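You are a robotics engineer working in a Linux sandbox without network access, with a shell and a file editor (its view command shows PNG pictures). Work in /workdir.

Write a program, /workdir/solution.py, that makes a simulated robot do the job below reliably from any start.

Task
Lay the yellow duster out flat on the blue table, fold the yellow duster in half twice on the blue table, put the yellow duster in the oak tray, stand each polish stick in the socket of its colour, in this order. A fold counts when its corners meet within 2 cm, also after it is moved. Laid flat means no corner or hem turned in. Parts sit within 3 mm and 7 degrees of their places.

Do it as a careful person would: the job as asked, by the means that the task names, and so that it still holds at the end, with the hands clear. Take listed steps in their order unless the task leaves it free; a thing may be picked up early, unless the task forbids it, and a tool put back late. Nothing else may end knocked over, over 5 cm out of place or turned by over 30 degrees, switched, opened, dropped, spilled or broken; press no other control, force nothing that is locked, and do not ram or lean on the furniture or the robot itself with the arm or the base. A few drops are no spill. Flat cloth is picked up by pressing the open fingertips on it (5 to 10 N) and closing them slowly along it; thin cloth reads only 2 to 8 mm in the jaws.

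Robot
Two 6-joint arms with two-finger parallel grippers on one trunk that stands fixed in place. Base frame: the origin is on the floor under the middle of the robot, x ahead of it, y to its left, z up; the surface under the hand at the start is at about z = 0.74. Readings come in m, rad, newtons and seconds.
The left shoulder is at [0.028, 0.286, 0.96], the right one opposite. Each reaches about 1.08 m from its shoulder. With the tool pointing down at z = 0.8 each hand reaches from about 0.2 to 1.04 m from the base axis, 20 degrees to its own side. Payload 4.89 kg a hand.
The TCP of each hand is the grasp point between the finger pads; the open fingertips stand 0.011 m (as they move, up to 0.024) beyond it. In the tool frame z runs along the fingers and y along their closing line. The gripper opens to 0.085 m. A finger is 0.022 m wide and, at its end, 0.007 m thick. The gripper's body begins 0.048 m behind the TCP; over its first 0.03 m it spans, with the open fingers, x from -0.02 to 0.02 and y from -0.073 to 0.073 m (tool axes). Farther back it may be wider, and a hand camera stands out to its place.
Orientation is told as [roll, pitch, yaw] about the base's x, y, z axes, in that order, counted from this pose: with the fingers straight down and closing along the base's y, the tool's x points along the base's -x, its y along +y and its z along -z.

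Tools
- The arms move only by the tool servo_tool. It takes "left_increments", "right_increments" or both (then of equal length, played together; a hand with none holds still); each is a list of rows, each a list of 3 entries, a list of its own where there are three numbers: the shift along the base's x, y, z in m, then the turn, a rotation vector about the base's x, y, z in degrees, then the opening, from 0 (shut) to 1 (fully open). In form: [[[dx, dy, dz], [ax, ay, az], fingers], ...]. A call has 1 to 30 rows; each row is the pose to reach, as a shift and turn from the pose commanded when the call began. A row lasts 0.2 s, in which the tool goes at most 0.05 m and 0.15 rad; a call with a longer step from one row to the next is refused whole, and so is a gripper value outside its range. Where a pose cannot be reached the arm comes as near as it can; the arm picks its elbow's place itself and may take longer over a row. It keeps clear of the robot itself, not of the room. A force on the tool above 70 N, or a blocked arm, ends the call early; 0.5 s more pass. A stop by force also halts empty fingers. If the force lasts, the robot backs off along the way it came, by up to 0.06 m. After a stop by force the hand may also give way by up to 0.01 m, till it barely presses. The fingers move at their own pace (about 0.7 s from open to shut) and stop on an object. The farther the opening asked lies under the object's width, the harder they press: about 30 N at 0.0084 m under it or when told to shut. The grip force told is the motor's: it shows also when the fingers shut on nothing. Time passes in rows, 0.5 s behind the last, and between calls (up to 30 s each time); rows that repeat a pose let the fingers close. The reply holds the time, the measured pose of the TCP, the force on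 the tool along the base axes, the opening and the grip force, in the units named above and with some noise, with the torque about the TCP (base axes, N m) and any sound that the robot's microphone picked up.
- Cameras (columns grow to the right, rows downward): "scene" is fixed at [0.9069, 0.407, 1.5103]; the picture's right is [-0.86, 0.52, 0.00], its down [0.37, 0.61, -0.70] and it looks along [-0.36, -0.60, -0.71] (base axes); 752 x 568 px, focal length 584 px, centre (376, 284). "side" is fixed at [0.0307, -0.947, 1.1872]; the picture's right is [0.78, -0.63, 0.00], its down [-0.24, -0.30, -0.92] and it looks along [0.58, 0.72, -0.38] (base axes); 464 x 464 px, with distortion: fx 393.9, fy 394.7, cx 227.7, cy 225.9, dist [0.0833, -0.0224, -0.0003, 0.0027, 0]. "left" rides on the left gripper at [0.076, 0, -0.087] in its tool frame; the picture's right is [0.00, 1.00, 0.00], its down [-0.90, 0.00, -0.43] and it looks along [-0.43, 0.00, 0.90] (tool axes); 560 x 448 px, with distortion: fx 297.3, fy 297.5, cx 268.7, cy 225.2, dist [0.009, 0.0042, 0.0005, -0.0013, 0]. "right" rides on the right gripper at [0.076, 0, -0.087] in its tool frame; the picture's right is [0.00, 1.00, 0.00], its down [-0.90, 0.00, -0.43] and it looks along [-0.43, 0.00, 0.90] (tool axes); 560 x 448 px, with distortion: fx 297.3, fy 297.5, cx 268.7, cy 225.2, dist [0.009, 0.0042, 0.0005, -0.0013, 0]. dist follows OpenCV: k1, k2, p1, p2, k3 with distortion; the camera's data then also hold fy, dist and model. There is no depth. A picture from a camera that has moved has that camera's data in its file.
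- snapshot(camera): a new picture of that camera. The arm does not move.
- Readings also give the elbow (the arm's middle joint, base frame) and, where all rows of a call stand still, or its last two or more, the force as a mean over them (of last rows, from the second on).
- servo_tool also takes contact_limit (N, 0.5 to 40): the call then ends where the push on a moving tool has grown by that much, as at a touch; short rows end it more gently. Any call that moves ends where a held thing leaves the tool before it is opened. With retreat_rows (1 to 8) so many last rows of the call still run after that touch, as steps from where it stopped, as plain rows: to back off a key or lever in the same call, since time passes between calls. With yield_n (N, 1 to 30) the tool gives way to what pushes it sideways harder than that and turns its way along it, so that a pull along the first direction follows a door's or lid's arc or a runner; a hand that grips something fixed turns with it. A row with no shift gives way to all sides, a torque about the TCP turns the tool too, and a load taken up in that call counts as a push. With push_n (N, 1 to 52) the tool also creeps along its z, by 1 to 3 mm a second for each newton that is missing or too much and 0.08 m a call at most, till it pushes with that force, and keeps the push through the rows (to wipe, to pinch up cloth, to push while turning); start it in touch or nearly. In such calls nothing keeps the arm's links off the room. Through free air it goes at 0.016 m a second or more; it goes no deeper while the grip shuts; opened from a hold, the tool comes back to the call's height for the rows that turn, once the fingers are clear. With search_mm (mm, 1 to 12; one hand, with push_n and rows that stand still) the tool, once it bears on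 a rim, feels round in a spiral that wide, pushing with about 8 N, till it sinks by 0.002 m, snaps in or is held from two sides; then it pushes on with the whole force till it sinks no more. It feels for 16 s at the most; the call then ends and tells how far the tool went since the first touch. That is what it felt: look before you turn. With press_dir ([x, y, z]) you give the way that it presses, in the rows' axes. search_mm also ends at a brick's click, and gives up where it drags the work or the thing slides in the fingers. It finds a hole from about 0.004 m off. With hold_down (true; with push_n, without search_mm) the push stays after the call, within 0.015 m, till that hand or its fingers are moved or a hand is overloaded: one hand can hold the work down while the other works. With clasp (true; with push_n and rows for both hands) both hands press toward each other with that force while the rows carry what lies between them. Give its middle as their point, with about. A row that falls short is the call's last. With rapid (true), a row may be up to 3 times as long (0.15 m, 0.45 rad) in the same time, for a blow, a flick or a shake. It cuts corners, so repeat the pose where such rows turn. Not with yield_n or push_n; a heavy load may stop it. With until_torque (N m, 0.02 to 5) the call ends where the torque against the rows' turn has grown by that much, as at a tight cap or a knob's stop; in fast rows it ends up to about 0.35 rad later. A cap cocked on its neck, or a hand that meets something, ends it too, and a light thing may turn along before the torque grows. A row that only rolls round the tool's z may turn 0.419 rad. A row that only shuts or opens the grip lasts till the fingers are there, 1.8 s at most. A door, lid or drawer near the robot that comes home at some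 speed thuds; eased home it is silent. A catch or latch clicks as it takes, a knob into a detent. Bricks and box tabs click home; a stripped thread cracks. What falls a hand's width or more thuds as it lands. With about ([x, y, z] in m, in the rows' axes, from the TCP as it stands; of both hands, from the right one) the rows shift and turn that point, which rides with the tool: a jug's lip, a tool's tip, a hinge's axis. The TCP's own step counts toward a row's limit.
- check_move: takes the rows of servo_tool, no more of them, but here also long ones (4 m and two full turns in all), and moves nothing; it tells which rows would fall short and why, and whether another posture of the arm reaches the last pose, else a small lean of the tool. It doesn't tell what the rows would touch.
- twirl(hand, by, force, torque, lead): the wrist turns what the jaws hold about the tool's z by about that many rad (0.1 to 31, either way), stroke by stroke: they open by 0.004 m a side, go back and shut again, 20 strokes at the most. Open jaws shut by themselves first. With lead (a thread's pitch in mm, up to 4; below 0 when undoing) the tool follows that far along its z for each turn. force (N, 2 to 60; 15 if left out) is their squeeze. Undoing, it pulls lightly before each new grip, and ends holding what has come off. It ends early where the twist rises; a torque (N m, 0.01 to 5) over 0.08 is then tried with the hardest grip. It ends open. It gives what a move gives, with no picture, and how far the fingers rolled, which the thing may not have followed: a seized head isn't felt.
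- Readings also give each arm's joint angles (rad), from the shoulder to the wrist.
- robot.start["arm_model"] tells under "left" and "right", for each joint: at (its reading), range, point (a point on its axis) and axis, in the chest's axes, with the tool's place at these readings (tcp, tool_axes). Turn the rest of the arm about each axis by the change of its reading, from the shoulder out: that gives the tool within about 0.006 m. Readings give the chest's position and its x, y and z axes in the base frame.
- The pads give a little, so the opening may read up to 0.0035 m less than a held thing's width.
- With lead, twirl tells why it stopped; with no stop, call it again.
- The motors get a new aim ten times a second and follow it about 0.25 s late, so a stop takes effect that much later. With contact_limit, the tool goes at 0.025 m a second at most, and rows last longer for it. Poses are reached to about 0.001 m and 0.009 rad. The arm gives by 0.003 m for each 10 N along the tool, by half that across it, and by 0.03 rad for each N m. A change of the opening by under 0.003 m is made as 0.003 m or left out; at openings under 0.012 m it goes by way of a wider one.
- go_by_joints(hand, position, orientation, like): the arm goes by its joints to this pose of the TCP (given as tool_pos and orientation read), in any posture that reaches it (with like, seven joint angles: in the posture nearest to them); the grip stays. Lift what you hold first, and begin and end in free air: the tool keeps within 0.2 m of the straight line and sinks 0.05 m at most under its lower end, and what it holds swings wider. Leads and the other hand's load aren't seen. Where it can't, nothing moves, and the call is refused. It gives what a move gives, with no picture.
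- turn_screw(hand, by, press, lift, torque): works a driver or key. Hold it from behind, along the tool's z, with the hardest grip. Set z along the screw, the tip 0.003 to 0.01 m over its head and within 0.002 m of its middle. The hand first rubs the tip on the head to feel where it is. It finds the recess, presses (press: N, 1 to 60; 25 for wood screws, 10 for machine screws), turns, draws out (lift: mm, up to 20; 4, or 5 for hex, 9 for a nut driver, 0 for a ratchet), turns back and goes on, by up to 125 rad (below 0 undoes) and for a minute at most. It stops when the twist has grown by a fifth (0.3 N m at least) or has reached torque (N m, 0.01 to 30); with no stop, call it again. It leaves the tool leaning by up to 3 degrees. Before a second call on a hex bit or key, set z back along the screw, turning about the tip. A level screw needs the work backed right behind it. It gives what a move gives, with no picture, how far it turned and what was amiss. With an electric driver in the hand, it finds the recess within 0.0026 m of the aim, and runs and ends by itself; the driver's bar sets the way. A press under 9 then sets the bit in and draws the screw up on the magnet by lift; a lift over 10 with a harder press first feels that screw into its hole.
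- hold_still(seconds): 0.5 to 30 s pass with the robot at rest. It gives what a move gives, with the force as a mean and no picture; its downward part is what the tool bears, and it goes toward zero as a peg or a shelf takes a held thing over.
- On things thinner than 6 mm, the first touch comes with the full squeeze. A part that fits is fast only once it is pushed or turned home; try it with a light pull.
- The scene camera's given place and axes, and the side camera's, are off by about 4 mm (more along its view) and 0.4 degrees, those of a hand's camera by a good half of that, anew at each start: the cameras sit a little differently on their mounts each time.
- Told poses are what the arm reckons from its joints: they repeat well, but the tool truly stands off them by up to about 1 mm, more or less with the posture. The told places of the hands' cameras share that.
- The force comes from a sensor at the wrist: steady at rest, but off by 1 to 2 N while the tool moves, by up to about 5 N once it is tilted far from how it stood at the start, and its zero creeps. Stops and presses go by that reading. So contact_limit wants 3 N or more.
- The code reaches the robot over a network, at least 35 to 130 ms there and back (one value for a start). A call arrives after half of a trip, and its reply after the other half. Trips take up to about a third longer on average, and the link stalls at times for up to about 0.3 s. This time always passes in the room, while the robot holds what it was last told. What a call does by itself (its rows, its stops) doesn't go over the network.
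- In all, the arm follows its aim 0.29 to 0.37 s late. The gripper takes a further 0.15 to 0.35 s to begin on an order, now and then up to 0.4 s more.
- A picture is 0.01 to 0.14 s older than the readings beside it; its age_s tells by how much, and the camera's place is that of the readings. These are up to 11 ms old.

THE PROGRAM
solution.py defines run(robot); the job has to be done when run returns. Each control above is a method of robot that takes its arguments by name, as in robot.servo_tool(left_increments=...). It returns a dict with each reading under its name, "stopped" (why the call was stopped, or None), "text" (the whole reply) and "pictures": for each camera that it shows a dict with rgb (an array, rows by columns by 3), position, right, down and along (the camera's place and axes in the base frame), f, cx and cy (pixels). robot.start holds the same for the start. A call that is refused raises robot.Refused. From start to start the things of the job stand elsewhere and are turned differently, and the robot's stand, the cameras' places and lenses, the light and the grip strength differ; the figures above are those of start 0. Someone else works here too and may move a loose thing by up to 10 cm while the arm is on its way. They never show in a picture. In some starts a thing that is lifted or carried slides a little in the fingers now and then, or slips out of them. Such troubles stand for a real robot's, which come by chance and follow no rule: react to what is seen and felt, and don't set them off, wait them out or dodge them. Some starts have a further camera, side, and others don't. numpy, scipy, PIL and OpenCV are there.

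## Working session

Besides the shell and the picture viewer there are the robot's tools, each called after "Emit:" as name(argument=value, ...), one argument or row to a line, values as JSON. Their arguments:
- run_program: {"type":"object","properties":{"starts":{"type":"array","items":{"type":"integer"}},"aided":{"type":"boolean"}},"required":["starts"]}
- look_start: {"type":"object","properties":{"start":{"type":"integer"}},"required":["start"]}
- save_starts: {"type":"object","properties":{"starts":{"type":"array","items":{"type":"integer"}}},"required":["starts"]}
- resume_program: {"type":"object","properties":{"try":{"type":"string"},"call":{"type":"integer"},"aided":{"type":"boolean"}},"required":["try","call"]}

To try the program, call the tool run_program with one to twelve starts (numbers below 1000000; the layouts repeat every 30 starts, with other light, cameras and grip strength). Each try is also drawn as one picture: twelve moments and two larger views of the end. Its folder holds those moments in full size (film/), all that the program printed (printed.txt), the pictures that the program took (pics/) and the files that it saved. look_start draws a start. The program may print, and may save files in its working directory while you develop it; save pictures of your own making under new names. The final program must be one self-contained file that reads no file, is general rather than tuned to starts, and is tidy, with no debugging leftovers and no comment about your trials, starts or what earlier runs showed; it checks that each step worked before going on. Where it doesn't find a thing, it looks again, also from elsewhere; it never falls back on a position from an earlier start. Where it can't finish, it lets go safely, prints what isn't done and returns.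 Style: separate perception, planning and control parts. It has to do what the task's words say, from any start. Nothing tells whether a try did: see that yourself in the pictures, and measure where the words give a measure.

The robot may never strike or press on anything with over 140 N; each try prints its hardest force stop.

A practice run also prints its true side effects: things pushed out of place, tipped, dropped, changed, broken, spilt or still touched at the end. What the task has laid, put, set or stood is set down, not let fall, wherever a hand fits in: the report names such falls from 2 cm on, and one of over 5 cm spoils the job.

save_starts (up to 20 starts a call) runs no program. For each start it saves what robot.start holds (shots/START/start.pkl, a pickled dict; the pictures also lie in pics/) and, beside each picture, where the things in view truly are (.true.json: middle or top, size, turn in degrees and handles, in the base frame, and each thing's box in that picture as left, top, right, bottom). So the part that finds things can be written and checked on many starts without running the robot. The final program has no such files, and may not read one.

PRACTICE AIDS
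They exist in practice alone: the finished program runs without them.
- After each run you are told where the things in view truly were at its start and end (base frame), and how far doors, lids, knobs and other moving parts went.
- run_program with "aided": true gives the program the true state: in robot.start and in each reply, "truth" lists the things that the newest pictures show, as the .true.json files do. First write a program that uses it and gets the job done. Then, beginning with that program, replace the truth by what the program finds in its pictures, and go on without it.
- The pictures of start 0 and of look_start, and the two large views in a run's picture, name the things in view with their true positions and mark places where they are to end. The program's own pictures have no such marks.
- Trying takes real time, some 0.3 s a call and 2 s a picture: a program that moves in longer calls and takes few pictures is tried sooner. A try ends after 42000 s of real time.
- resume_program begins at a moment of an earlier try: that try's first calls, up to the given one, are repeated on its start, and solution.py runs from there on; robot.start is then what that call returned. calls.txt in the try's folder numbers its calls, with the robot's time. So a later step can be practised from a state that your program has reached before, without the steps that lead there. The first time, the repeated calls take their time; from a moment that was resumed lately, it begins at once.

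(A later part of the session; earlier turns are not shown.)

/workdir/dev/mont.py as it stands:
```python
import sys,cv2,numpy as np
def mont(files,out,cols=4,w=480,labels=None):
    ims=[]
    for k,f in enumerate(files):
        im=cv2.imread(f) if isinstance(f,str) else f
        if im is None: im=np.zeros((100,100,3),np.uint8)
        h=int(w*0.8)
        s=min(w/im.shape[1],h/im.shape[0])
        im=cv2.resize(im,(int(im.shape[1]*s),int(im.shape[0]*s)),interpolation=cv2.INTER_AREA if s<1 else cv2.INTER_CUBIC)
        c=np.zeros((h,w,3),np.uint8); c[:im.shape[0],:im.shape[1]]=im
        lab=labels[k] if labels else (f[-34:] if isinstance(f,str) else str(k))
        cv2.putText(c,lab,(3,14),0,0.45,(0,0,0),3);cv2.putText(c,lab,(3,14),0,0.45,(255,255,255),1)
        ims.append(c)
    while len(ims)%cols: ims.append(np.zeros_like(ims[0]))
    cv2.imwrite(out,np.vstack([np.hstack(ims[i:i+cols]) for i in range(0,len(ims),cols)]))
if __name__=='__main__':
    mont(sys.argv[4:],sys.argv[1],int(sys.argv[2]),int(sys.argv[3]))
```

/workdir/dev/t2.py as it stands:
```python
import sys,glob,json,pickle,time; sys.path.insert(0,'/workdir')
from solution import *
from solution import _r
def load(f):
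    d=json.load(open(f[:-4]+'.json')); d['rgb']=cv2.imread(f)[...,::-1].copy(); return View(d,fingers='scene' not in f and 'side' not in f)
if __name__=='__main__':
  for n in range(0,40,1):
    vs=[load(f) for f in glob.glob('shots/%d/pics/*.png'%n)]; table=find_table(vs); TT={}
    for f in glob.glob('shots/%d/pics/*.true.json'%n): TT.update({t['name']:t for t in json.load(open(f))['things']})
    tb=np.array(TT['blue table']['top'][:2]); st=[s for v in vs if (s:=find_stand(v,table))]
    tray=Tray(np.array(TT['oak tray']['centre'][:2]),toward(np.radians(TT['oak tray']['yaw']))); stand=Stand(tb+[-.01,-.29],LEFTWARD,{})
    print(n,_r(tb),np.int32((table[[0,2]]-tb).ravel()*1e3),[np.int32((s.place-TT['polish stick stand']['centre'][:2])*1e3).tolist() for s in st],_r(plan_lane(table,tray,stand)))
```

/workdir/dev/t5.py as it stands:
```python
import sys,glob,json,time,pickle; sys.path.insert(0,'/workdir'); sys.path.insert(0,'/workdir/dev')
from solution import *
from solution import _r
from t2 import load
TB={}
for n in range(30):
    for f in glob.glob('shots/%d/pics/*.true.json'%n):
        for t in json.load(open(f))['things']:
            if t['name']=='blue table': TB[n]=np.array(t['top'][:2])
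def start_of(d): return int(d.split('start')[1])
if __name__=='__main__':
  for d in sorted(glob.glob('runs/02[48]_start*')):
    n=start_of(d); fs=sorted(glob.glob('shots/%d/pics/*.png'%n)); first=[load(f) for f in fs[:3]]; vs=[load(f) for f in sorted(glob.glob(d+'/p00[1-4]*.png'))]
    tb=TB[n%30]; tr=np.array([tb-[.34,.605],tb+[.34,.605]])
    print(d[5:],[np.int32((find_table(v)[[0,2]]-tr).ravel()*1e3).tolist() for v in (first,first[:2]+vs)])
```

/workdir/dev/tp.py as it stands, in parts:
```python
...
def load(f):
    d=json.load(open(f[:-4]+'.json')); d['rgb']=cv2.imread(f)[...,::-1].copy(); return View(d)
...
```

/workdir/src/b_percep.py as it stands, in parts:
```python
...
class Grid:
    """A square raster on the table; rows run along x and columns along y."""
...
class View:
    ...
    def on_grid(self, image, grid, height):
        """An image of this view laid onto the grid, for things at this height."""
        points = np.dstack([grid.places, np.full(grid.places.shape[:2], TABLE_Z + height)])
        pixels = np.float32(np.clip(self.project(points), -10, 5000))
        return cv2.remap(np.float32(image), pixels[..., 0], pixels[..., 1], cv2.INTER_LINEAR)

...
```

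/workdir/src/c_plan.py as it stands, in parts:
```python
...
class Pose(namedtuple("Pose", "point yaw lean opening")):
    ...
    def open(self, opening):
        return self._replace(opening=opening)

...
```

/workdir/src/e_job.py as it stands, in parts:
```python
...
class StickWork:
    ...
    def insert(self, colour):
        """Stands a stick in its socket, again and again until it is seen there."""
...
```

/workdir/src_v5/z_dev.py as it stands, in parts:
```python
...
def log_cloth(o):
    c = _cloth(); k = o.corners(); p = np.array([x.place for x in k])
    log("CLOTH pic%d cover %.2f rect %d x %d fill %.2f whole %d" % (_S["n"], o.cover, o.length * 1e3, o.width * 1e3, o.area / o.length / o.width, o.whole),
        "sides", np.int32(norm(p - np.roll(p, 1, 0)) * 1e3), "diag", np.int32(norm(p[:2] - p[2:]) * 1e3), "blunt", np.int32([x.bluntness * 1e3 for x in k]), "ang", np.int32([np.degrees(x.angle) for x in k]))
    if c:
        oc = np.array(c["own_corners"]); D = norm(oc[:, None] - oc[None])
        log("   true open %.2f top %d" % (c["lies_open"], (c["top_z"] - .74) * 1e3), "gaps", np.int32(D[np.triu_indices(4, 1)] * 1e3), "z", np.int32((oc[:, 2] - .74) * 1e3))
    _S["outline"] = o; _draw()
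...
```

Emit:
run_program(
  starts=[151,152,157,159,160,164,166,170,174,176,178,179],
  aided=true,
)

```text
start 151: the program ran to its end; ended at 656 s after 286 calls; force stops 0; side effects: none; picture: runs/061_start151/film.png
truly, at the start (base frame, m): yellow duster middle [0.486, 0.227, 0.758], its own corners [[0.535, 0.279, 0.741], [0.533, 0.14, 0.741], [0.447, 0.232, 0.782], [0.448, 0.306, 0.741]], 35% lying open; blue table top [0.648, -0.055, 0.74], turned -90.0 degrees; duster tray top [0.464, -0.326, 0.745], turned -95.0 degrees; red polish stick middle [0.619, 0.07, 0.77], turned -119.0 degrees; white polish stick middle [0.634, 0.364, 0.77], turned -109.0 degrees; green polish stick middle [0.709, 0.196, 0.77], turned -141.0 degrees; blue polish stick middle [0.727, 0.38, 0.77], turned 157.0 degrees; oak tray middle [0.464, -0.326, 0.754], turned -95.0 degrees; polish stick stand middle [0.638, -0.345, 0.754], turned -90.0 degrees
truly, at the end (base frame, m): yellow duster middle [0.464, -0.329, 0.75], its own corners [[0.406, -0.253, 0.749], [0.399, -0.255, 0.749], [0.395, -0.263, 0.746], [0.405, -0.255, 0.746]], 26% lying open; blue table top [0.648, -0.055, 0.74], turned -90.0 degrees; duster tray top [0.464, -0.326, 0.745], turned -95.0 degrees; red polish stick middle [0.633, -0.269, 0.778], turned -117.0 degrees; white polish stick middle [0.634, -0.317, 0.778], turned -104.0 degrees; green polish stick middle [0.637, -0.364, 0.778], turned -142.0 degrees; blue polish stick middle [0.638, -0.412, 0.778], turned 160.0 degrees; oak tray middle [0.464, -0.326, 0.754], turned -95.0 degrees
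Done: the duster is folded and in the tray, and the sticks stand in their sockets.

start 152: the program ran to its end; ended at 1602 s after 554 calls; force stops 0; side effects: none; picture: runs/061_start152/film.png
truly, at the start (base frame, m): yellow duster middle [0.718, 0.658, 0.768], its own corners [[0.714, 0.7, 0.741], [0.79, 0.6, 0.741], [0.66, 0.626, 0.78], [0.701, 0.708, 0.741]], 22% lying open; blue table top [0.848, 0.345, 0.74], turned -90.0 degrees; duster tray top [0.645, 0.072, 0.745], turned -81.0 degrees; red polish stick middle [0.971, 0.662, 0.77], turned -11.0 degrees; white polish stick middle [0.807, 0.353, 0.77], turned 119.0 degrees; green polish stick middle [0.879, 0.485, 0.77], turned -137.0 degrees; blue polish stick middle [0.76, 0.722, 0.77], turned 41.0 degrees; oak tray middle [0.645, 0.072, 0.754], turned -81.0 degrees; polish stick stand middle [0.838, 0.055, 0.754], turned -90.0 degrees
truly, at the end (base frame, m): yellow duster middle [0.774, 0.413, 0.749], its own corners [[0.687, 0.355, 0.741], [0.8, 0.285, 0.741], [0.649, 0.44, 0.741], [0.86, 0.543, 0.754]], 43% lying open; blue table top [0.848, 0.345, 0.74], turned -90.0 degrees; duster tray top [0.645, 0.072, 0.745], turned -81.0 degrees; red polish stick middle [0.664, 0.859, 0.77], turned -16.0 degrees; white polish stick middle [0.723, -0.1, 0.77], turned 121.0 degrees; green polish stick middle [0.769, 0.86, 0.77], turned -138.0 degrees; blue polish stick middle [0.828, 0.82, 0.77], turned 42.0 degrees
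Stopped because the duster could not be laid flat: the duster is not folded and in the tray and the sticks are not all in their sockets.

start 157: the program ran to its end; ended at 582 s after 287 calls; force stops 0; side effects: none; picture: runs/061_start157/film.png
truly, at the start (base frame, m): yellow duster middle [0.457, -0.038, 0.758], its own corners [[0.504, 0.024, 0.741], [0.554, -0.11, 0.741], [0.399, -0.036, 0.769], [0.425, 0.025, 0.741]], 37% lying open; blue table top [0.698, -0.255, 0.74], turned -90.0 degrees; duster tray top [0.494, -0.584, 0.745], turned -91.0 degrees; red polish stick middle [0.799, 0.127, 0.77], turned -10.0 degrees; white polish stick middle [0.709, 0.073, 0.77], turned 19.0 degrees; green polish stick middle [0.603, -0.162, 0.77], turned -111.0 degrees; blue polish stick middle [0.788, -0.123, 0.77], turned -132.0 degrees; oak tray middle [0.494, -0.584, 0.754], turned -91.0 degrees; polish stick stand middle [0.688, -0.545, 0.754], turned -90.0 degrees
truly, at the end (base frame, m): yellow duster middle [0.497, -0.587, 0.749], its own corners [[0.433, -0.514, 0.747], [0.434, -0.521, 0.746], [0.428, -0.515, 0.751], [0.435, -0.513, 0.748]], 27% lying open; blue table top [0.698, -0.255, 0.74], turned -90.0 degrees; duster tray top [0.494, -0.584, 0.745], turned -91.0 degrees; red polish stick middle [0.688, -0.473, 0.778], turned -11.0 degrees; white polish stick middle [0.689, -0.521, 0.778], turned 19.0 degrees; green polish stick middle [0.689, -0.569, 0.778], turned -169.0 degrees; blue polish stick middle [0.688, -0.616, 0.778], turned -132.0 degrees; oak tray middle [0.494, -0.584, 0.754], turned -91.0 degrees; polish stick stand middle [0.688, -0.545, 0.754], turned -90.0 degrees
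Done: the duster is folded and in the tray, and the sticks stand in their sockets.

start 159: the program ran to its end; ended at 645 s after 292 calls; force stops 0; side effects: none; picture: runs/061_start159/film.png
truly, at the start (base frame, m): yellow duster middle [0.514, 0.476, 0.758], its own corners [[0.536, 0.554, 0.754], [0.572, 0.415, 0.741], [0.406, 0.351, 0.741], [0.458, 0.565, 0.741]], 41% lying open; blue table top [0.698, 0.195, 0.74], turned -90.0 degrees; duster tray top [0.509, -0.141, 0.745], turned -100.0 degrees; red polish stick middle [0.852, 0.6, 0.77], turned 2.0 degrees; white polish stick middle [0.744, 0.233, 0.77], turned -39.0 degrees; green polish stick middle [0.81, 0.359, 0.77], turned -38.0 degrees; blue polish stick middle [0.791, 0.465, 0.77], turned -89.0 degrees; oak tray middle [0.509, -0.141, 0.754], turned -100.0 degrees; polish stick stand middle [0.688, -0.095, 0.754], turned -90.0 degrees
truly, at the end (base frame, m): yellow duster middle [0.507, -0.145, 0.749], its own corners [[0.458, -0.062, 0.748], [0.451, -0.067, 0.746], [0.455, -0.063, 0.751], [0.457, -0.06, 0.75]], 27% lying open; blue table top [0.698, 0.195, 0.74], turned -90.0 degrees; duster tray top [0.509, -0.141, 0.745], turned -100.0 degrees; red polish stick middle [0.678, -0.026, 0.778], turned 5.0 degrees; white polish stick middle [0.681, -0.074, 0.778], turned -37.0 degrees; green polish stick middle [0.683, -0.122, 0.778], turned -35.0 degrees; blue polish stick middle [0.685, -0.17, 0.778], turned -86.0 degrees; lantern plinth middle [0.618, -0.59, 0.808], turned -90.0 degrees
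Done: the duster is folded and in the tray, and the sticks stand in their sockets.

start 160: the program ran to its end; ended at 684 s after 308 calls; force stops 0; side effects: none; picture: runs/061_start160/film.png
truly, at the start (base frame, m): yellow duster middle [0.633, 0.203, 0.764], its own corners [[0.65, 0.272, 0.741], [0.691, 0.135, 0.741], [0.575, 0.206, 0.778], [0.588, 0.288, 0.744]], 26% lying open; blue table top [0.848, -0.055, 0.74], turned -90.0 degrees; duster tray top [0.652, -0.297, 0.745], turned -81.0 degrees; red polish stick middle [0.805, 0.35, 0.77], turned -160.0 degrees; white polish stick middle [1.008, 0.146, 0.77], turned 67.0 degrees; green polish stick middle [0.831, 0.082, 0.77], turned 168.0 degrees; blue polish stick middle [0.842, 0.143, 0.77], turned -59.0 degrees; oak tray middle [0.652, -0.297, 0.754], turned -81.0 degrees
truly, at the end (base frame, m): yellow duster middle [0.646, -0.289, 0.749], its own corners [[0.577, -0.36, 0.753], [0.577, -0.355, 0.751], [0.578, -0.356, 0.747], [0.58, -0.358, 0.746]], 27% lying open; blue table top [0.848, -0.055, 0.74], turned -90.0 degrees; duster tray top [0.653, -0.297, 0.745], turned -81.0 degrees; red polish stick middle [0.834, -0.274, 0.778], turned -163.0 degrees; white polish stick middle [0.834, -0.323, 0.778], turned 67.0 degrees; green polish stick middle [0.833, -0.37, 0.778], turned 168.0 degrees; blue polish stick middle [0.832, -0.418, 0.778], turned -59.0 degrees
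Done: the duster is folded and in the tray, and the sticks stand in their sockets.

start 164: the program ran to its end; ended at 1484 s after 557 calls; force stops 0; side effects: none; picture: runs/061_start164/film.png
truly, at the start (base frame, m): yellow duster middle [0.584, -0.005, 0.76], its own corners [[0.58, 0.073, 0.741], [0.693, -0.043, 0.741], [0.545, -0.015, 0.772], [0.527, 0.061, 0.741]], 35% lying open; blue table top [0.798, -0.205, 0.74], turned -90.0 degrees; duster tray top [0.604, -0.529, 0.745], turned -85.0 degrees; red polish stick middle [0.811, 0.217, 0.77], turned 144.0 degrees; white polish stick middle [0.797, -0.04, 0.77], turned -9.0 degrees; green polish stick middle [0.811, 0.009, 0.77], turned -97.0 degrees; blue polish stick middle [0.885, -0.091, 0.77], turned -40.0 degrees; oak tray middle [0.604, -0.529, 0.754], turned -85.0 degrees; polish stick stand middle [0.788, -0.495, 0.754], turned -90.0 degrees
truly, at the end (base frame, m): yellow duster middle [0.611, -0.114, 0.744], its own corners [[0.536, -0.184, 0.746], [0.54, -0.168, 0.741], [0.539, -0.178, 0.742], [0.54, -0.18, 0.745]], 26% lying open; blue table top [0.798, -0.205, 0.74], turned -90.0 degrees; duster tray top [0.604, -0.529, 0.745], turned -85.0 degrees; red polish stick middle [0.57, 0.299, 0.77], turned 144.0 degrees; white polish stick middle [0.909, -0.34, 0.77], turned -9.0 degrees; green polish stick middle [0.809, 0.299, 0.77], turned -98.0 degrees; blue polish stick middle [0.668, -0.34, 0.77], turned -40.0 degrees; oak tray middle [0.604, -0.529, 0.754], turned -85.0 degrees
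Stopped because a fold did not come out true: the duster is not folded and in the tray and the sticks are not all in their sockets.

start 166: the program ran to its end; ended at 704 s after 308 calls; force stops 0; side effects: none; picture: runs/061_start166/film.png
truly, at the start (base frame, m): yellow duster middle [0.676, -0.016, 0.755], its own corners [[0.703, 0.059, 0.741], [0.761, -0.072, 0.741], [0.624, -0.02, 0.774], [0.628, 0.049, 0.741]], 37% lying open; blue table top [0.848, -0.255, 0.74], turned -90.0 degrees; duster tray top [0.659, -0.493, 0.745], turned -90.0 degrees; red polish stick middle [0.848, 0.073, 0.77], turned 2.0 degrees; white polish stick middle [0.809, -0.075, 0.77], turned 45.0 degrees; green polish stick middle [0.943, 0.15, 0.77], turned 56.0 degrees; blue polish stick middle [0.92, -0.044, 0.77], turned 124.0 degrees; oak tray middle [0.659, -0.493, 0.754], turned -90.0 degrees
truly, at the end (base frame, m): yellow duster middle [0.66, -0.499, 0.749], its own corners [[0.591, -0.567, 0.749], [0.592, -0.57, 0.751], [0.601, -0.57, 0.746], [0.592, -0.568, 0.746]], 27% lying open; blue table top [0.848, -0.255, 0.74], turned -90.0 degrees; duster tray top [0.659, -0.493, 0.745], turned -90.0 degrees; red polish stick middle [0.833, -0.472, 0.778], turned 3.0 degrees; white polish stick middle [0.834, -0.519, 0.778], turned 46.0 degrees; green polish stick middle [0.834, -0.568, 0.778], turned 57.0 degrees; blue polish stick middle [0.835, -0.615, 0.778], turned 125.0 degrees; oak tray middle [0.659, -0.493, 0.754], turned -90.0 degrees
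Done: the duster is folded and in the tray, and the sticks stand in their sockets.

start 170: the program ran to its end; ended at 546 s after 266 calls; force stops 0; side effects: none; picture: runs/061_start170/film.png
truly, at the start (base frame, m): yellow duster middle [0.422, 0.202, 0.758], its own corners [[0.493, 0.262, 0.746], [0.456, 0.099, 0.741], [0.38, 0.213, 0.79], [0.399, 0.28, 0.741]], 34% lying open; blue table top [0.648, -0.105, 0.74], turned -90.0 degrees; duster tray top [0.455, -0.336, 0.745], turned -82.0 degrees; red polish stick middle [0.629, 0.119, 0.77], turned 38.0 degrees; white polish stick middle [0.738, 0.212, 0.77], turned -51.0 degrees; green polish stick middle [0.77, 0.059, 0.77], turned 168.0 degrees; blue polish stick middle [0.673, 0.033, 0.77], turned 98.0 degrees; oak tray middle [0.455, -0.336, 0.754], turned -82.0 degrees; polish stick stand middle [0.638, -0.395, 0.754], turned -90.0 degrees
truly, at the end (base frame, m): yellow duster middle [0.454, -0.338, 0.749], its own corners [[0.375, -0.274, 0.751], [0.38, -0.273, 0.749], [0.384, -0.275, 0.748], [0.379, -0.281, 0.746]], 27% lying open; blue table top [0.648, -0.105, 0.74], turned -90.0 degrees; duster tray top [0.455, -0.336, 0.745], turned -82.0 degrees; red polish stick middle [0.638, -0.324, 0.778], turned 35.0 degrees; white polish stick middle [0.637, -0.373, 0.778], turned -53.0 degrees; green polish stick middle [0.638, -0.42, 0.778], turned 170.0 degrees; blue polish stick middle [0.637, -0.468, 0.778], turned 100.0 degrees; oak tray middle [0.455, -0.336, 0.754], turned -82.0 degrees; polish stick stand middle [0.637, -0.397, 0.754], turned -90.0 degrees
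Done: the duster is folded and in the tray, and the sticks stand in their sockets.

start 174: the program ran to its end; ended at 847 s after 376 calls; force stops 0; side effects: none; picture: runs/061_start174/film.png
truly, at the start (base frame, m): yellow duster middle [0.436, 0.198, 0.759], its own corners [[0.476, 0.247, 0.746], [0.463, 0.109, 0.741], [0.401, 0.219, 0.772], [0.432, 0.293, 0.741]], 31% lying open; blue table top [0.648, -0.105, 0.74], turned -90.0 degrees; duster tray top [0.446, -0.379, 0.745], turned -100.0 degrees; red polish stick middle [0.488, -0.026, 0.77], turned 156.0 degrees; white polish stick middle [0.744, 0.093, 0.77], turned -131.0 degrees; green polish stick middle [0.567, 0.374, 0.77], turned 115.0 degrees; blue polish stick middle [0.763, -0.038, 0.77], turned -125.0 degrees; polish stick stand middle [0.638, -0.395, 0.754], turned -90.0 degrees; oak tray middle [0.446, -0.379, 0.754], turned -100.0 degrees
truly, at the end (base frame, m): yellow duster middle [0.445, -0.383, 0.749], its own corners [[0.396, -0.3, 0.746], [0.39, -0.306, 0.746], [0.392, -0.3, 0.749], [0.395, -0.299, 0.748]], 27% lying open; blue table top [0.648, -0.105, 0.74], turned -90.0 degrees; duster tray top [0.446, -0.379, 0.745], turned -100.0 degrees; red polish stick middle [0.637, -0.323, 0.778], turned 156.0 degrees; white polish stick middle [0.636, -0.371, 0.778], turned -131.0 degrees; green polish stick middle [0.638, -0.419, 0.778], turned 116.0 degrees; blue polish stick middle [0.638, -0.466, 0.778], turned -123.0 degrees; oak tray middle [0.446, -0.379, 0.754], turned -100.0 degrees; polish stick stand middle [0.637, -0.395, 0.754], turned -89.0 degrees
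Done: the duster is folded and in the tray, and the sticks stand in their sockets.

start 176: the program ran to its end; ended at 722 s after 315 calls; force stops 0; side effects: none; picture: runs/061_start176/film.png
truly, at the start (base frame, m): yellow duster middle [0.529, 0.141, 0.762], its own corners [[0.578, 0.195, 0.741], [0.581, 0.065, 0.741], [0.497, 0.146, 0.799], [0.495, 0.211, 0.741]], 28% lying open; blue table top [0.748, -0.155, 0.74], turned -90.0 degrees; duster tray top [0.561, -0.339, 0.745], turned -97.0 degrees; red polish stick middle [0.69, -0.042, 0.77], turned -3.0 degrees; white polish stick middle [0.805, 0.134, 0.77], turned 132.0 degrees; green polish stick middle [0.972, -0.088, 0.77], turned 178.0 degrees; blue polish stick middle [0.76, 0.004, 0.77], turned 15.0 degrees; oak tray middle [0.561, -0.339, 0.754], turned -97.0 degrees; polish stick stand middle [0.738, -0.445, 0.754], turned -90.0 degrees
truly, at the end (base frame, m): yellow duster middle [0.56, -0.342, 0.749], its own corners [[0.506, -0.26, 0.748], [0.505, -0.264, 0.746], [0.502, -0.261, 0.751], [0.508, -0.258, 0.748]], 27% lying open; blue table top [0.748, -0.155, 0.74], turned -90.0 degrees; duster tray top [0.561, -0.339, 0.745], turned -97.0 degrees; red polish stick middle [0.736, -0.374, 0.778], turned -4.0 degrees; white polish stick middle [0.736, -0.421, 0.778], turned 133.0 degrees; green polish stick middle [0.736, -0.47, 0.778], turned 179.0 degrees; blue polish stick middle [0.736, -0.518, 0.778], turned 16.0 degrees; oak tray middle [0.561, -0.339, 0.754], turned -97.0 degrees
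Done: the duster is folded and in the tray, and the sticks stand in their sockets.

start 178: the program ran to its end; ended at 664 s after 309 calls; force stops 0; side effects: none; picture: runs/061_start178/film.png
truly, at the start (base frame, m): yellow duster middle [0.633, 0.122, 0.758], its own corners [[0.694, 0.174, 0.741], [0.7, 0.04, 0.741], [0.572, 0.111, 0.781], [0.598, 0.17, 0.741]], 34% lying open; blue table top [0.848, -0.155, 0.74], turned -90.0 degrees; duster tray top [0.636, -0.372, 0.745], turned -89.0 degrees; red polish stick middle [0.863, 0.199, 0.77], turned 41.0 degrees; white polish stick middle [0.746, -0.032, 0.77], turned -109.0 degrees; green polish stick middle [0.81, 0.312, 0.77], turned 68.0 degrees; blue polish stick middle [0.97, -0.09, 0.77], turned -96.0 degrees; oak tray middle [0.636, -0.372, 0.754], turned -89.0 degrees; polish stick stand middle [0.838, -0.445, 0.754], turned -90.0 degrees
truly, at the end (base frame, m): yellow duster middle [0.63, -0.385, 0.752], its own corners [[0.566, -0.435, 0.746], [0.57, -0.458, 0.746], [0.565, -0.456, 0.746], [0.564, -0.449, 0.746]], 26% lying open; blue table top [0.848, -0.155, 0.74], turned -90.0 degrees; duster tray top [0.636, -0.372, 0.745], turned -89.0 degrees; red polish stick middle [0.838, -0.374, 0.778], turned 41.0 degrees; white polish stick middle [0.837, -0.421, 0.778], turned -6.0 degrees; green polish stick middle [0.837, -0.47, 0.778], turned 69.0 degrees; blue polish stick middle [0.837, -0.518, 0.778], turned -97.0 degrees; oak tray middle [0.636, -0.372, 0.754], turned -89.0 degrees
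Done: the duster is folded and in the tray, and the sticks stand in their sockets.

start 179: the program ran to its end; ended at 912 s after 380 calls; force stops 0; side effects: none; picture: runs/061_start179/film.png
truly, at the start (base frame, m): yellow duster middle [0.541, 0.213, 0.761], its own corners [[0.607, 0.247, 0.741], [0.56, 0.115, 0.741], [0.497, 0.223, 0.783], [0.532, 0.286, 0.741]], 31% lying open; blue table top [0.698, -0.005, 0.74], turned -90.0 degrees; duster tray top [0.506, -0.329, 0.745], turned -104.0 degrees; red polish stick middle [0.901, 0.128, 0.77], turned 175.0 degrees; white polish stick middle [0.737, 0.235, 0.77], turned 159.0 degrees; green polish stick middle [0.557, 0.377, 0.77], turned -45.0 degrees; blue polish stick middle [0.759, 0.4, 0.77], turned 104.0 degrees; polish stick stand middle [0.688, -0.295, 0.754], turned -90.0 degrees; oak tray middle [0.506, -0.329, 0.754], turned -104.0 degrees
truly, at the end (base frame, m): yellow duster middle [0.504, -0.335, 0.749], its own corners [[0.461, -0.245, 0.751], [0.464, -0.246, 0.749], [0.464, -0.248, 0.746], [0.458, -0.253, 0.746]], 27% lying open; blue table top [0.698, -0.005, 0.74], turned -90.0 degrees; duster tray top [0.506, -0.329, 0.745], turned -104.0 degrees; red polish stick middle [0.688, -0.223, 0.778], turned 174.0 degrees; white polish stick middle [0.687, -0.271, 0.778], turned 158.0 degrees; green polish stick middle [0.687, -0.319, 0.778], turned -45.0 degrees; blue polish stick middle [0.686, -0.367, 0.778], turned 102.0 degrees; oak tray middle [0.506, -0.329, 0.754], turned -104.0 degrees
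Done: the duster is folded and in the tray, and the sticks stand in their sockets.
```

```bash
cd /workdir && python3 dev/seq.py 061; python3 dev/t22.py 061
```

```text
151: 35 B31 50 t 52 B18 64 t 67 B26 93 s 99 i 99 FLAT@293 99 B w2.5/2.5 g3 w6.1 l4.3 C4.7(25) C4.7(24) g13 S4.3(24) L4.3(24) g15 TRAY ok@432 !srch DONE@652
152: 22 24 one 41 B31 73 t 71 B27 88 s 80 t 72 B22 92 s 80 t 81 t 79 B25 90 s 81 t 71 B22 81 s 78 t 84 t 78 B27 88 s 83 s 96 i 95 t 91 t 88 B27 90 s 87 s 100 i 100 FLAT@895 100 B w4.0/2.4 l2.4 !short g14 w5.5 C2.0(41) g14 w3.3 C2.9(42) g275 w4.8 l3.3 C3.5(9) C3.5(41) g29 AGAIN@1084 27 one 32 one 26 one 31 one 21 one 22 one 36 t 36 B20 40 B28 35 one 38 B30 48 one 34 one 37 B !slip22 26 B29 43 TROUBLE the duster could not be laid flat@1598
157: 37 t 41 B25 64 t 64 B25 91 s 100 i 100 FLAT@273 100 B w2.4/2.4 g3 w5.7 r3.9 C4.5(31) C3.9(31) g14 S3.6(32) L3.9(31) g9 TRAY ok@407 !slip !short !srch DONE@578
159: 41 t 49 B23 79 t 85 t 86 B27 91 s 100 i 100 FLAT@284 100 B w2.4/2.4 g3 w6.4 l3.6 C3.6(43) g9 S4.0(43) L4.0(44) g10 TRAY ok@430 !srch DONE@640
160: 26 B33 53 t 59 B26 94 s 99 i 99 FLAT@281 99 B w6.8/6.8 l2.5 r2.5 g5 w6.5 l4.7 C4.4(21) C4.4(22) g12 S3.2(21) L3.6(22) g7 TRAY ok@430 !srch DONE@680
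164: 35 B30 53 t 56 B23 77 t 80 B27 95 s 98 i 100 FLAT@348 100 B w2.3/2.3 g4 w5.9 r3.6 C4.0(42) C3.6(43) g21 AGAIN@445 26 one 23 one 36 t 37 B18 36 t 38 B32 43 t 44 B22 70 t 77 B21 87 s 100 i 100 t 100 B27 87 s 100 i 100 FLAT@955 100 B w2.6/2.3 l2.3 g4 w3.6 C3.6(43) C4.0(43) g18 AGAIN@1058 26 one 25 one 38 t 41 B20 38 t 38 B16 59 t 59 B26 92 s 99 i 100 FLAT@1383 100 B w2.3/2.3 g13 w6.9 r4.0 C3.6(42) C3.6(43) g17 AGAIN@1480 TROUBLE a fold did not come out true@1480
166: 37 t 41 B31 46 t 47 B19 64 t 66 B26 92 s 100 i 100 FLAT@369 100 B w2.7/2.7 l2.4 r2.4 g3 w4.4 C4.4(22) g13 S3.6(23) L4.4(22) g10 TRAY ok@506 !srch DONE@700
170: 34 B31 54 t 55 B27 90 s 99 i 99 FLAT@264 99 B w2.4/2.4 g4 w5.2 l4.0 C3.6(37) g13 S4.0(37) L4.4(37) g9 TRAY ok@396 !srch DONE@542
174: 31 B29 53 t 53 B22 64 t 67 B26 93 s 100 i 100 FLAT@302 100 B w2.4/2.4 g5 w3.6 C4.1(43) C4.1(42) g12 AGAIN@399 26 one 46 t 46 B25 91 s 100 i 100 FLAT@551 100 B w2.4/2.8 r2.4 g3 w6.0 r4.1 C4.1(42) C3.6(43) g10 S3.6(43) L4.1(43) g8 TRAY ok@690 !srch DONE@843
176: 28 t 35 B 37 t 38 B16 70 t 77 B26 78 t 78 B23 84 s 100 i 100 FLAT@432 100 B w2.4/2.4 g3 w4.3 C4.3(25) C4.1(25) g9 S4.1(25) L4.3(25) g7 TRAY ok@563 !srch DONE@718
178: 34 !slip 34 t 40 t 45 B31 77 t 70 B26 90 s 100 i 100 FLAT@361 100 B w2.4/3.6 r2.4 g4 w4.3 C4.3(25) C4.1(25) g14 S3.1(25) L4.3(25) g23 TRAY ok@494 !srch DONE@660
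179: 31 B29 47 t 47 B19 68 t 69 B19 71 t 75 B21 81 s 89 B 78 B25 80 s 90 t 89 B27 88 s 100 i 100 FLAT@561 100 B w2.3/2.3 g14 w5.3 l3.4 C3.0(37) C3.4(37) g13 S3.4(37) L4.2(37) g9 TRAY ok@703 !srch DONE@908
151 f1  -1   2  -1  -3 |f x  -5  -2   2   8 y  -2   0   0  -4 z 4 g13 |t x   1  -1   1  10 y  -6   0   0 -10 z 3 g15
152 f1   5 -10  -9  23 |f x  15   0   0  11 y  -3  -7   7  20 z 3 g29
157 f1  -2   2   0   1 |f x  -1  -1   1   2 y  -4   1  -1   9 z 6 g14 |t x   2  -1   1   7 y  -6   1  -1   0 z 5 g 9
159 f1  -1  -2  -3  -1 |f x   1  -1   1   5 y  -3  -2   2   4 z 4 g 9 |t x   3  -1   1   7 y  -2  -1   1  -5 z 5 g10
160 f1  -3   3  -5  -1 |f x  -2   0   0   3 y  -6  -1   1   3 z 6 g12 |t x  -1   0   0   2 y  -4   1  -1  -3 z 7 g 7
164 f1  -4  -1  -1  -2 |f x   0   0   0  17 y  -4   0   0 -12 z 7 g21
164 f1  -1  -2  -2  -3 |f x   1   0   0  14 y  -2   0   0 -11 z 3 g18
164 f1  -3   7   3   4 |f x  -3   1  -1   0 y  -5  -1   1  11 z 5 g17
166 f1  -3   0  -2  -2 |f x  -2   0   0  11 y  -4  -1   1  -7 z 4 g13 |t x   0   0   0   9 y  -3   1  -1  -3 z 5 g10
170 f1  -2   2  -4  -2 |f x  -5  -3   3   3 y  -6  -4   4   5 z 5 g13 |t x  -1  -1   1   7 y  -7  -2   2  -4 z 5 g 9
174 f1  -4   4  -3   1 |f x  -1   0   0   0 y  -5  -5   5   7 z 4 g12
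174 f1  -2   3  -3  -1 |f x   1   0   0   7 y  -4  -1   1   3 z 4 g10 |t x   1   0   0   8 y  -3  -1   1  -4 z 3 g 8
176 f1  -1   1  -2   1 |f x   0  -2   2   7 y  -3   2  -2   2 z 6 g 9 |t x   3  -1   1   5 y  -5   1  -1  -1 z 5 g 7
178 f1  -4  -3  -3  -3 |f x  -1  -1   1  13 y  -5  -1   1  -6 z 2 g14 |t x   5   0   0   2 y  -6  -4   4  17 z 0 g23
179 f1  -5   2  -5   5 |f x  -3   0   0   1 y  -6  -2   2   7 z 5 g13 |t x  -1  -1   1   8 y  -3   0   0  -4 z 5 g 9
```

```bash
cd /workdir && cat dev/t23.py; grep -A1 "CLOTH" runs/061_start*/log.txt | python3 -c "
import sys,re
L=sys.stdin.read().split('\n')
for a,b in zip(L,L[1:]):
    m=re.search(r'start(\d+).*CLOTH pic(\d+) cover ([\d.]+) rect (\d+) x (\d+) fill ([\d.]+)',a); n=re.search(r'gaps \[(.*?)\]',b)
    if m and n:
        g=sorted(map(int,n[1].split(',')))
        if g[5]<45: print('F2',*m.groups(),'g',g[5],end=' | ')
        elif g[1]<30 and float(m[6])>.9: print('\nF1',*m.groups(),'g',g[1],end=' | ')
"
```

```text
# per round: strip, tent before/after clamp, result
import sys; sys.path.insert(0,'/workdir/dev')
from t22 import *
from mont import mont
ims=[];lab=[]
def enh(im):
    g=cv2.cvtColor(im,cv2.COLOR_BGR2LAB); g[...,0]=cv2.createCLAHE(3,(3,3)).apply(g[...,0]); return cv2.cvtColor(g,cv2.COLOR_LAB2BGR)
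for spec in sys.argv[1:]:
    r,s,k=spec.split(':'); d='runs/%s_start%s'%(r,s); P,T,sec=list(rounds(d))[int(k)]
    ims.append(enh(cv2.imread(d+'/c%03d.jpg'%P['strip'])[70:410,70:410]))
    for n in (P['strip']+1,P['strip']+2): ims.append(np.uint8(255*(cv2.imread(glob.glob(d+'/p%03d*.png'%n)[0])[130:410,130:410]/255.)**.75))
    ims.append(enh(cv2.imread(d+'/c%03d.jpg'%P['f2'])[130:350,130:350])); lab+=[spec]*4
mont(ims,'v/a.jpg',4,330,lab)

F1 151 24 0.49 293 151 0.96 g 3 | 
F1 151 25 0.50 295 152 0.96 g 3 | F2 151 26 0.25 150 148 0.97 g 13 | F2 151 28 0.26 152 151 0.96 g 13 | F2 151 31 0.26 154 152 0.95 g 15 | 
F1 152 51 0.50 303 150 0.95 g 14 | 
F1 152 52 0.50 304 151 0.95 g 14 | F2 152 55 0.26 162 157 0.89 g 29 | F2 152 56 0.26 162 159 0.88 g 29 | 
F1 157 27 0.49 292 149 0.97 g 3 | 
F1 157 28 0.50 294 152 0.97 g 3 | F2 157 29 0.24 148 148 0.96 g 14 | F2 157 31 0.24 149 148 0.96 g 14 | F2 157 34 0.24 149 145 0.97 g 9 | 
F1 159 28 0.50 294 151 0.97 g 3 | 
F1 159 29 0.50 294 152 0.97 g 3 | F2 159 30 0.25 151 150 0.95 g 9 | F2 159 32 0.25 150 150 0.95 g 9 | F2 159 35 0.25 150 147 0.97 g 10 | 
F1 160 28 0.50 297 152 0.96 g 5 | 
F1 160 29 0.51 299 154 0.96 g 5 | F2 160 30 0.25 151 150 0.97 g 12 | F2 160 32 0.25 150 150 0.96 g 12 | F2 160 35 0.25 151 150 0.96 g 7 | 
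F1 164 29 0.51 300 154 0.96 g 4 | 
F1 164 30 0.52 301 155 0.96 g 4 | F2 164 31 0.27 156 155 0.96 g 21 | F2 164 32 0.27 157 155 0.96 g 21 | 
F1 164 56 0.52 301 154 0.97 g 4 | 
F1 164 57 0.52 303 155 0.97 g 4 | F2 164 58 0.27 158 154 0.95 g 18 | F2 164 59 0.27 159 153 0.95 g 18 | 
F1 164 75 0.52 301 153 0.97 g 13 | 
F1 164 76 0.52 302 155 0.96 g 13 | F2 164 77 0.27 157 155 0.96 g 17 | 
F1 166 29 0.49 293 150 0.96 g 3 | 
F1 166 30 0.50 295 152 0.96 g 3 | F2 166 31 0.25 149 148 0.96 g 13 | F2 166 33 0.25 149 149 0.96 g 13 | F2 166 36 0.24 151 145 0.95 g 10 | 
F1 170 27 0.51 297 154 0.96 g 4 | 
F1 170 28 0.51 299 154 0.96 g 4 | F2 170 29 0.26 154 154 0.96 g 13 | F2 170 31 0.25 150 149 0.95 g 13 | F2 170 34 0.25 150 148 0.97 g 9 | 
F1 174 27 0.50 301 153 0.95 g 5 | 
F1 174 28 0.51 301 154 0.95 g 5 | F2 174 29 0.26 159 152 0.94 g 12 | F2 174 30 0.26 159 152 0.94 g 12 | 
F1 174 39 0.51 297 151 0.97 g 3 | 
F1 174 40 0.51 300 152 0.97 g 3 | F2 174 41 0.26 154 151 0.95 g 10 | F2 174 43 0.26 153 151 0.96 g 10 | F2 174 46 0.25 151 147 0.97 g 8 | 
F1 176 32 0.52 301 154 0.97 g 3 | 
F1 176 33 0.52 302 155 0.96 g 3 | F2 176 34 0.26 155 154 0.95 g 9 | F2 176 36 0.26 154 152 0.96 g 9 | F2 176 39 0.26 154 150 0.97 g 7 | 
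F1 178 31 0.51 297 153 0.97 g 4 | 
F1 178 32 0.52 301 154 0.96 g 4 | F2 178 33 0.26 155 150 0.95 g 14 | F2 178 35 0.26 155 152 0.95 g 14 | F2 178 38 0.24 154 147 0.93 g 23 | 
F1 179 37 0.51 301 154 0.96 g 14 | 
F1 179 38 0.51 303 155 0.95 g 14 | F2 179 39 0.26 153 152 0.96 g 13 | F2 179 41 0.26 153 152 0.96 g 13 | F2 179 44 0.26 153 150 0.97 g 9 | 
```

```bash
cd /workdir && cat > dev/t27.py <<'EOF'
# top views of RUN:START:PIC with the true corners
import sys; sys.path.insert(0,'/workdir/dev')
from t5 import *
from mont import mont
ims=[];lab=[]; half=float(sys.argv[1])
for spec in sys.argv[2:]:
    r,s,k=spec.split(':'); f=glob.glob('runs/%s_start%s*/p%03d*.png'%(r,s,int(k)))[0]; v=load(f); t=[t for t in json.load(open(f[:-4]+'.json'))['truth'] if t['name']=='yellow duster'][0]
    g=Grid(t['centre'][:2],half,half/200); im=cv2.imread(f); im=np.uint8(np.dstack([v.on_grid(im[...,c],g,.005) for c in range(3)]))
    l=cv2.cvtColor(im,cv2.COLOR_BGR2LAB); l[...,0]=cv2.createCLAHE(2,(3,3)).apply(l[...,0]); im=cv2.cvtColor(l,cv2.COLOR_LAB2BGR)
    for c in t['own_corners']:
        u=tuple(int(x) for x in ((np.array(c[:2])-g.start)/g.step)[::-1]); cv2.circle(im,u,2,(0,0,255),-1); cv2.putText(im,'%d'%round((c[2]-.74)*1e3),(u[0]+3,u[1]),0,.35,(0,0,0),1)
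    ims.append(im); lab.append(spec)
mont(ims,'v/a.jpg',4,360,lab)
EOF
python3 dev/t27.py .11 061:164:31 061:164:58 061:164:77 061:174:29 061:178:33 061:178:38 061:151:26 061:176:34
```

```text
(no output)
```

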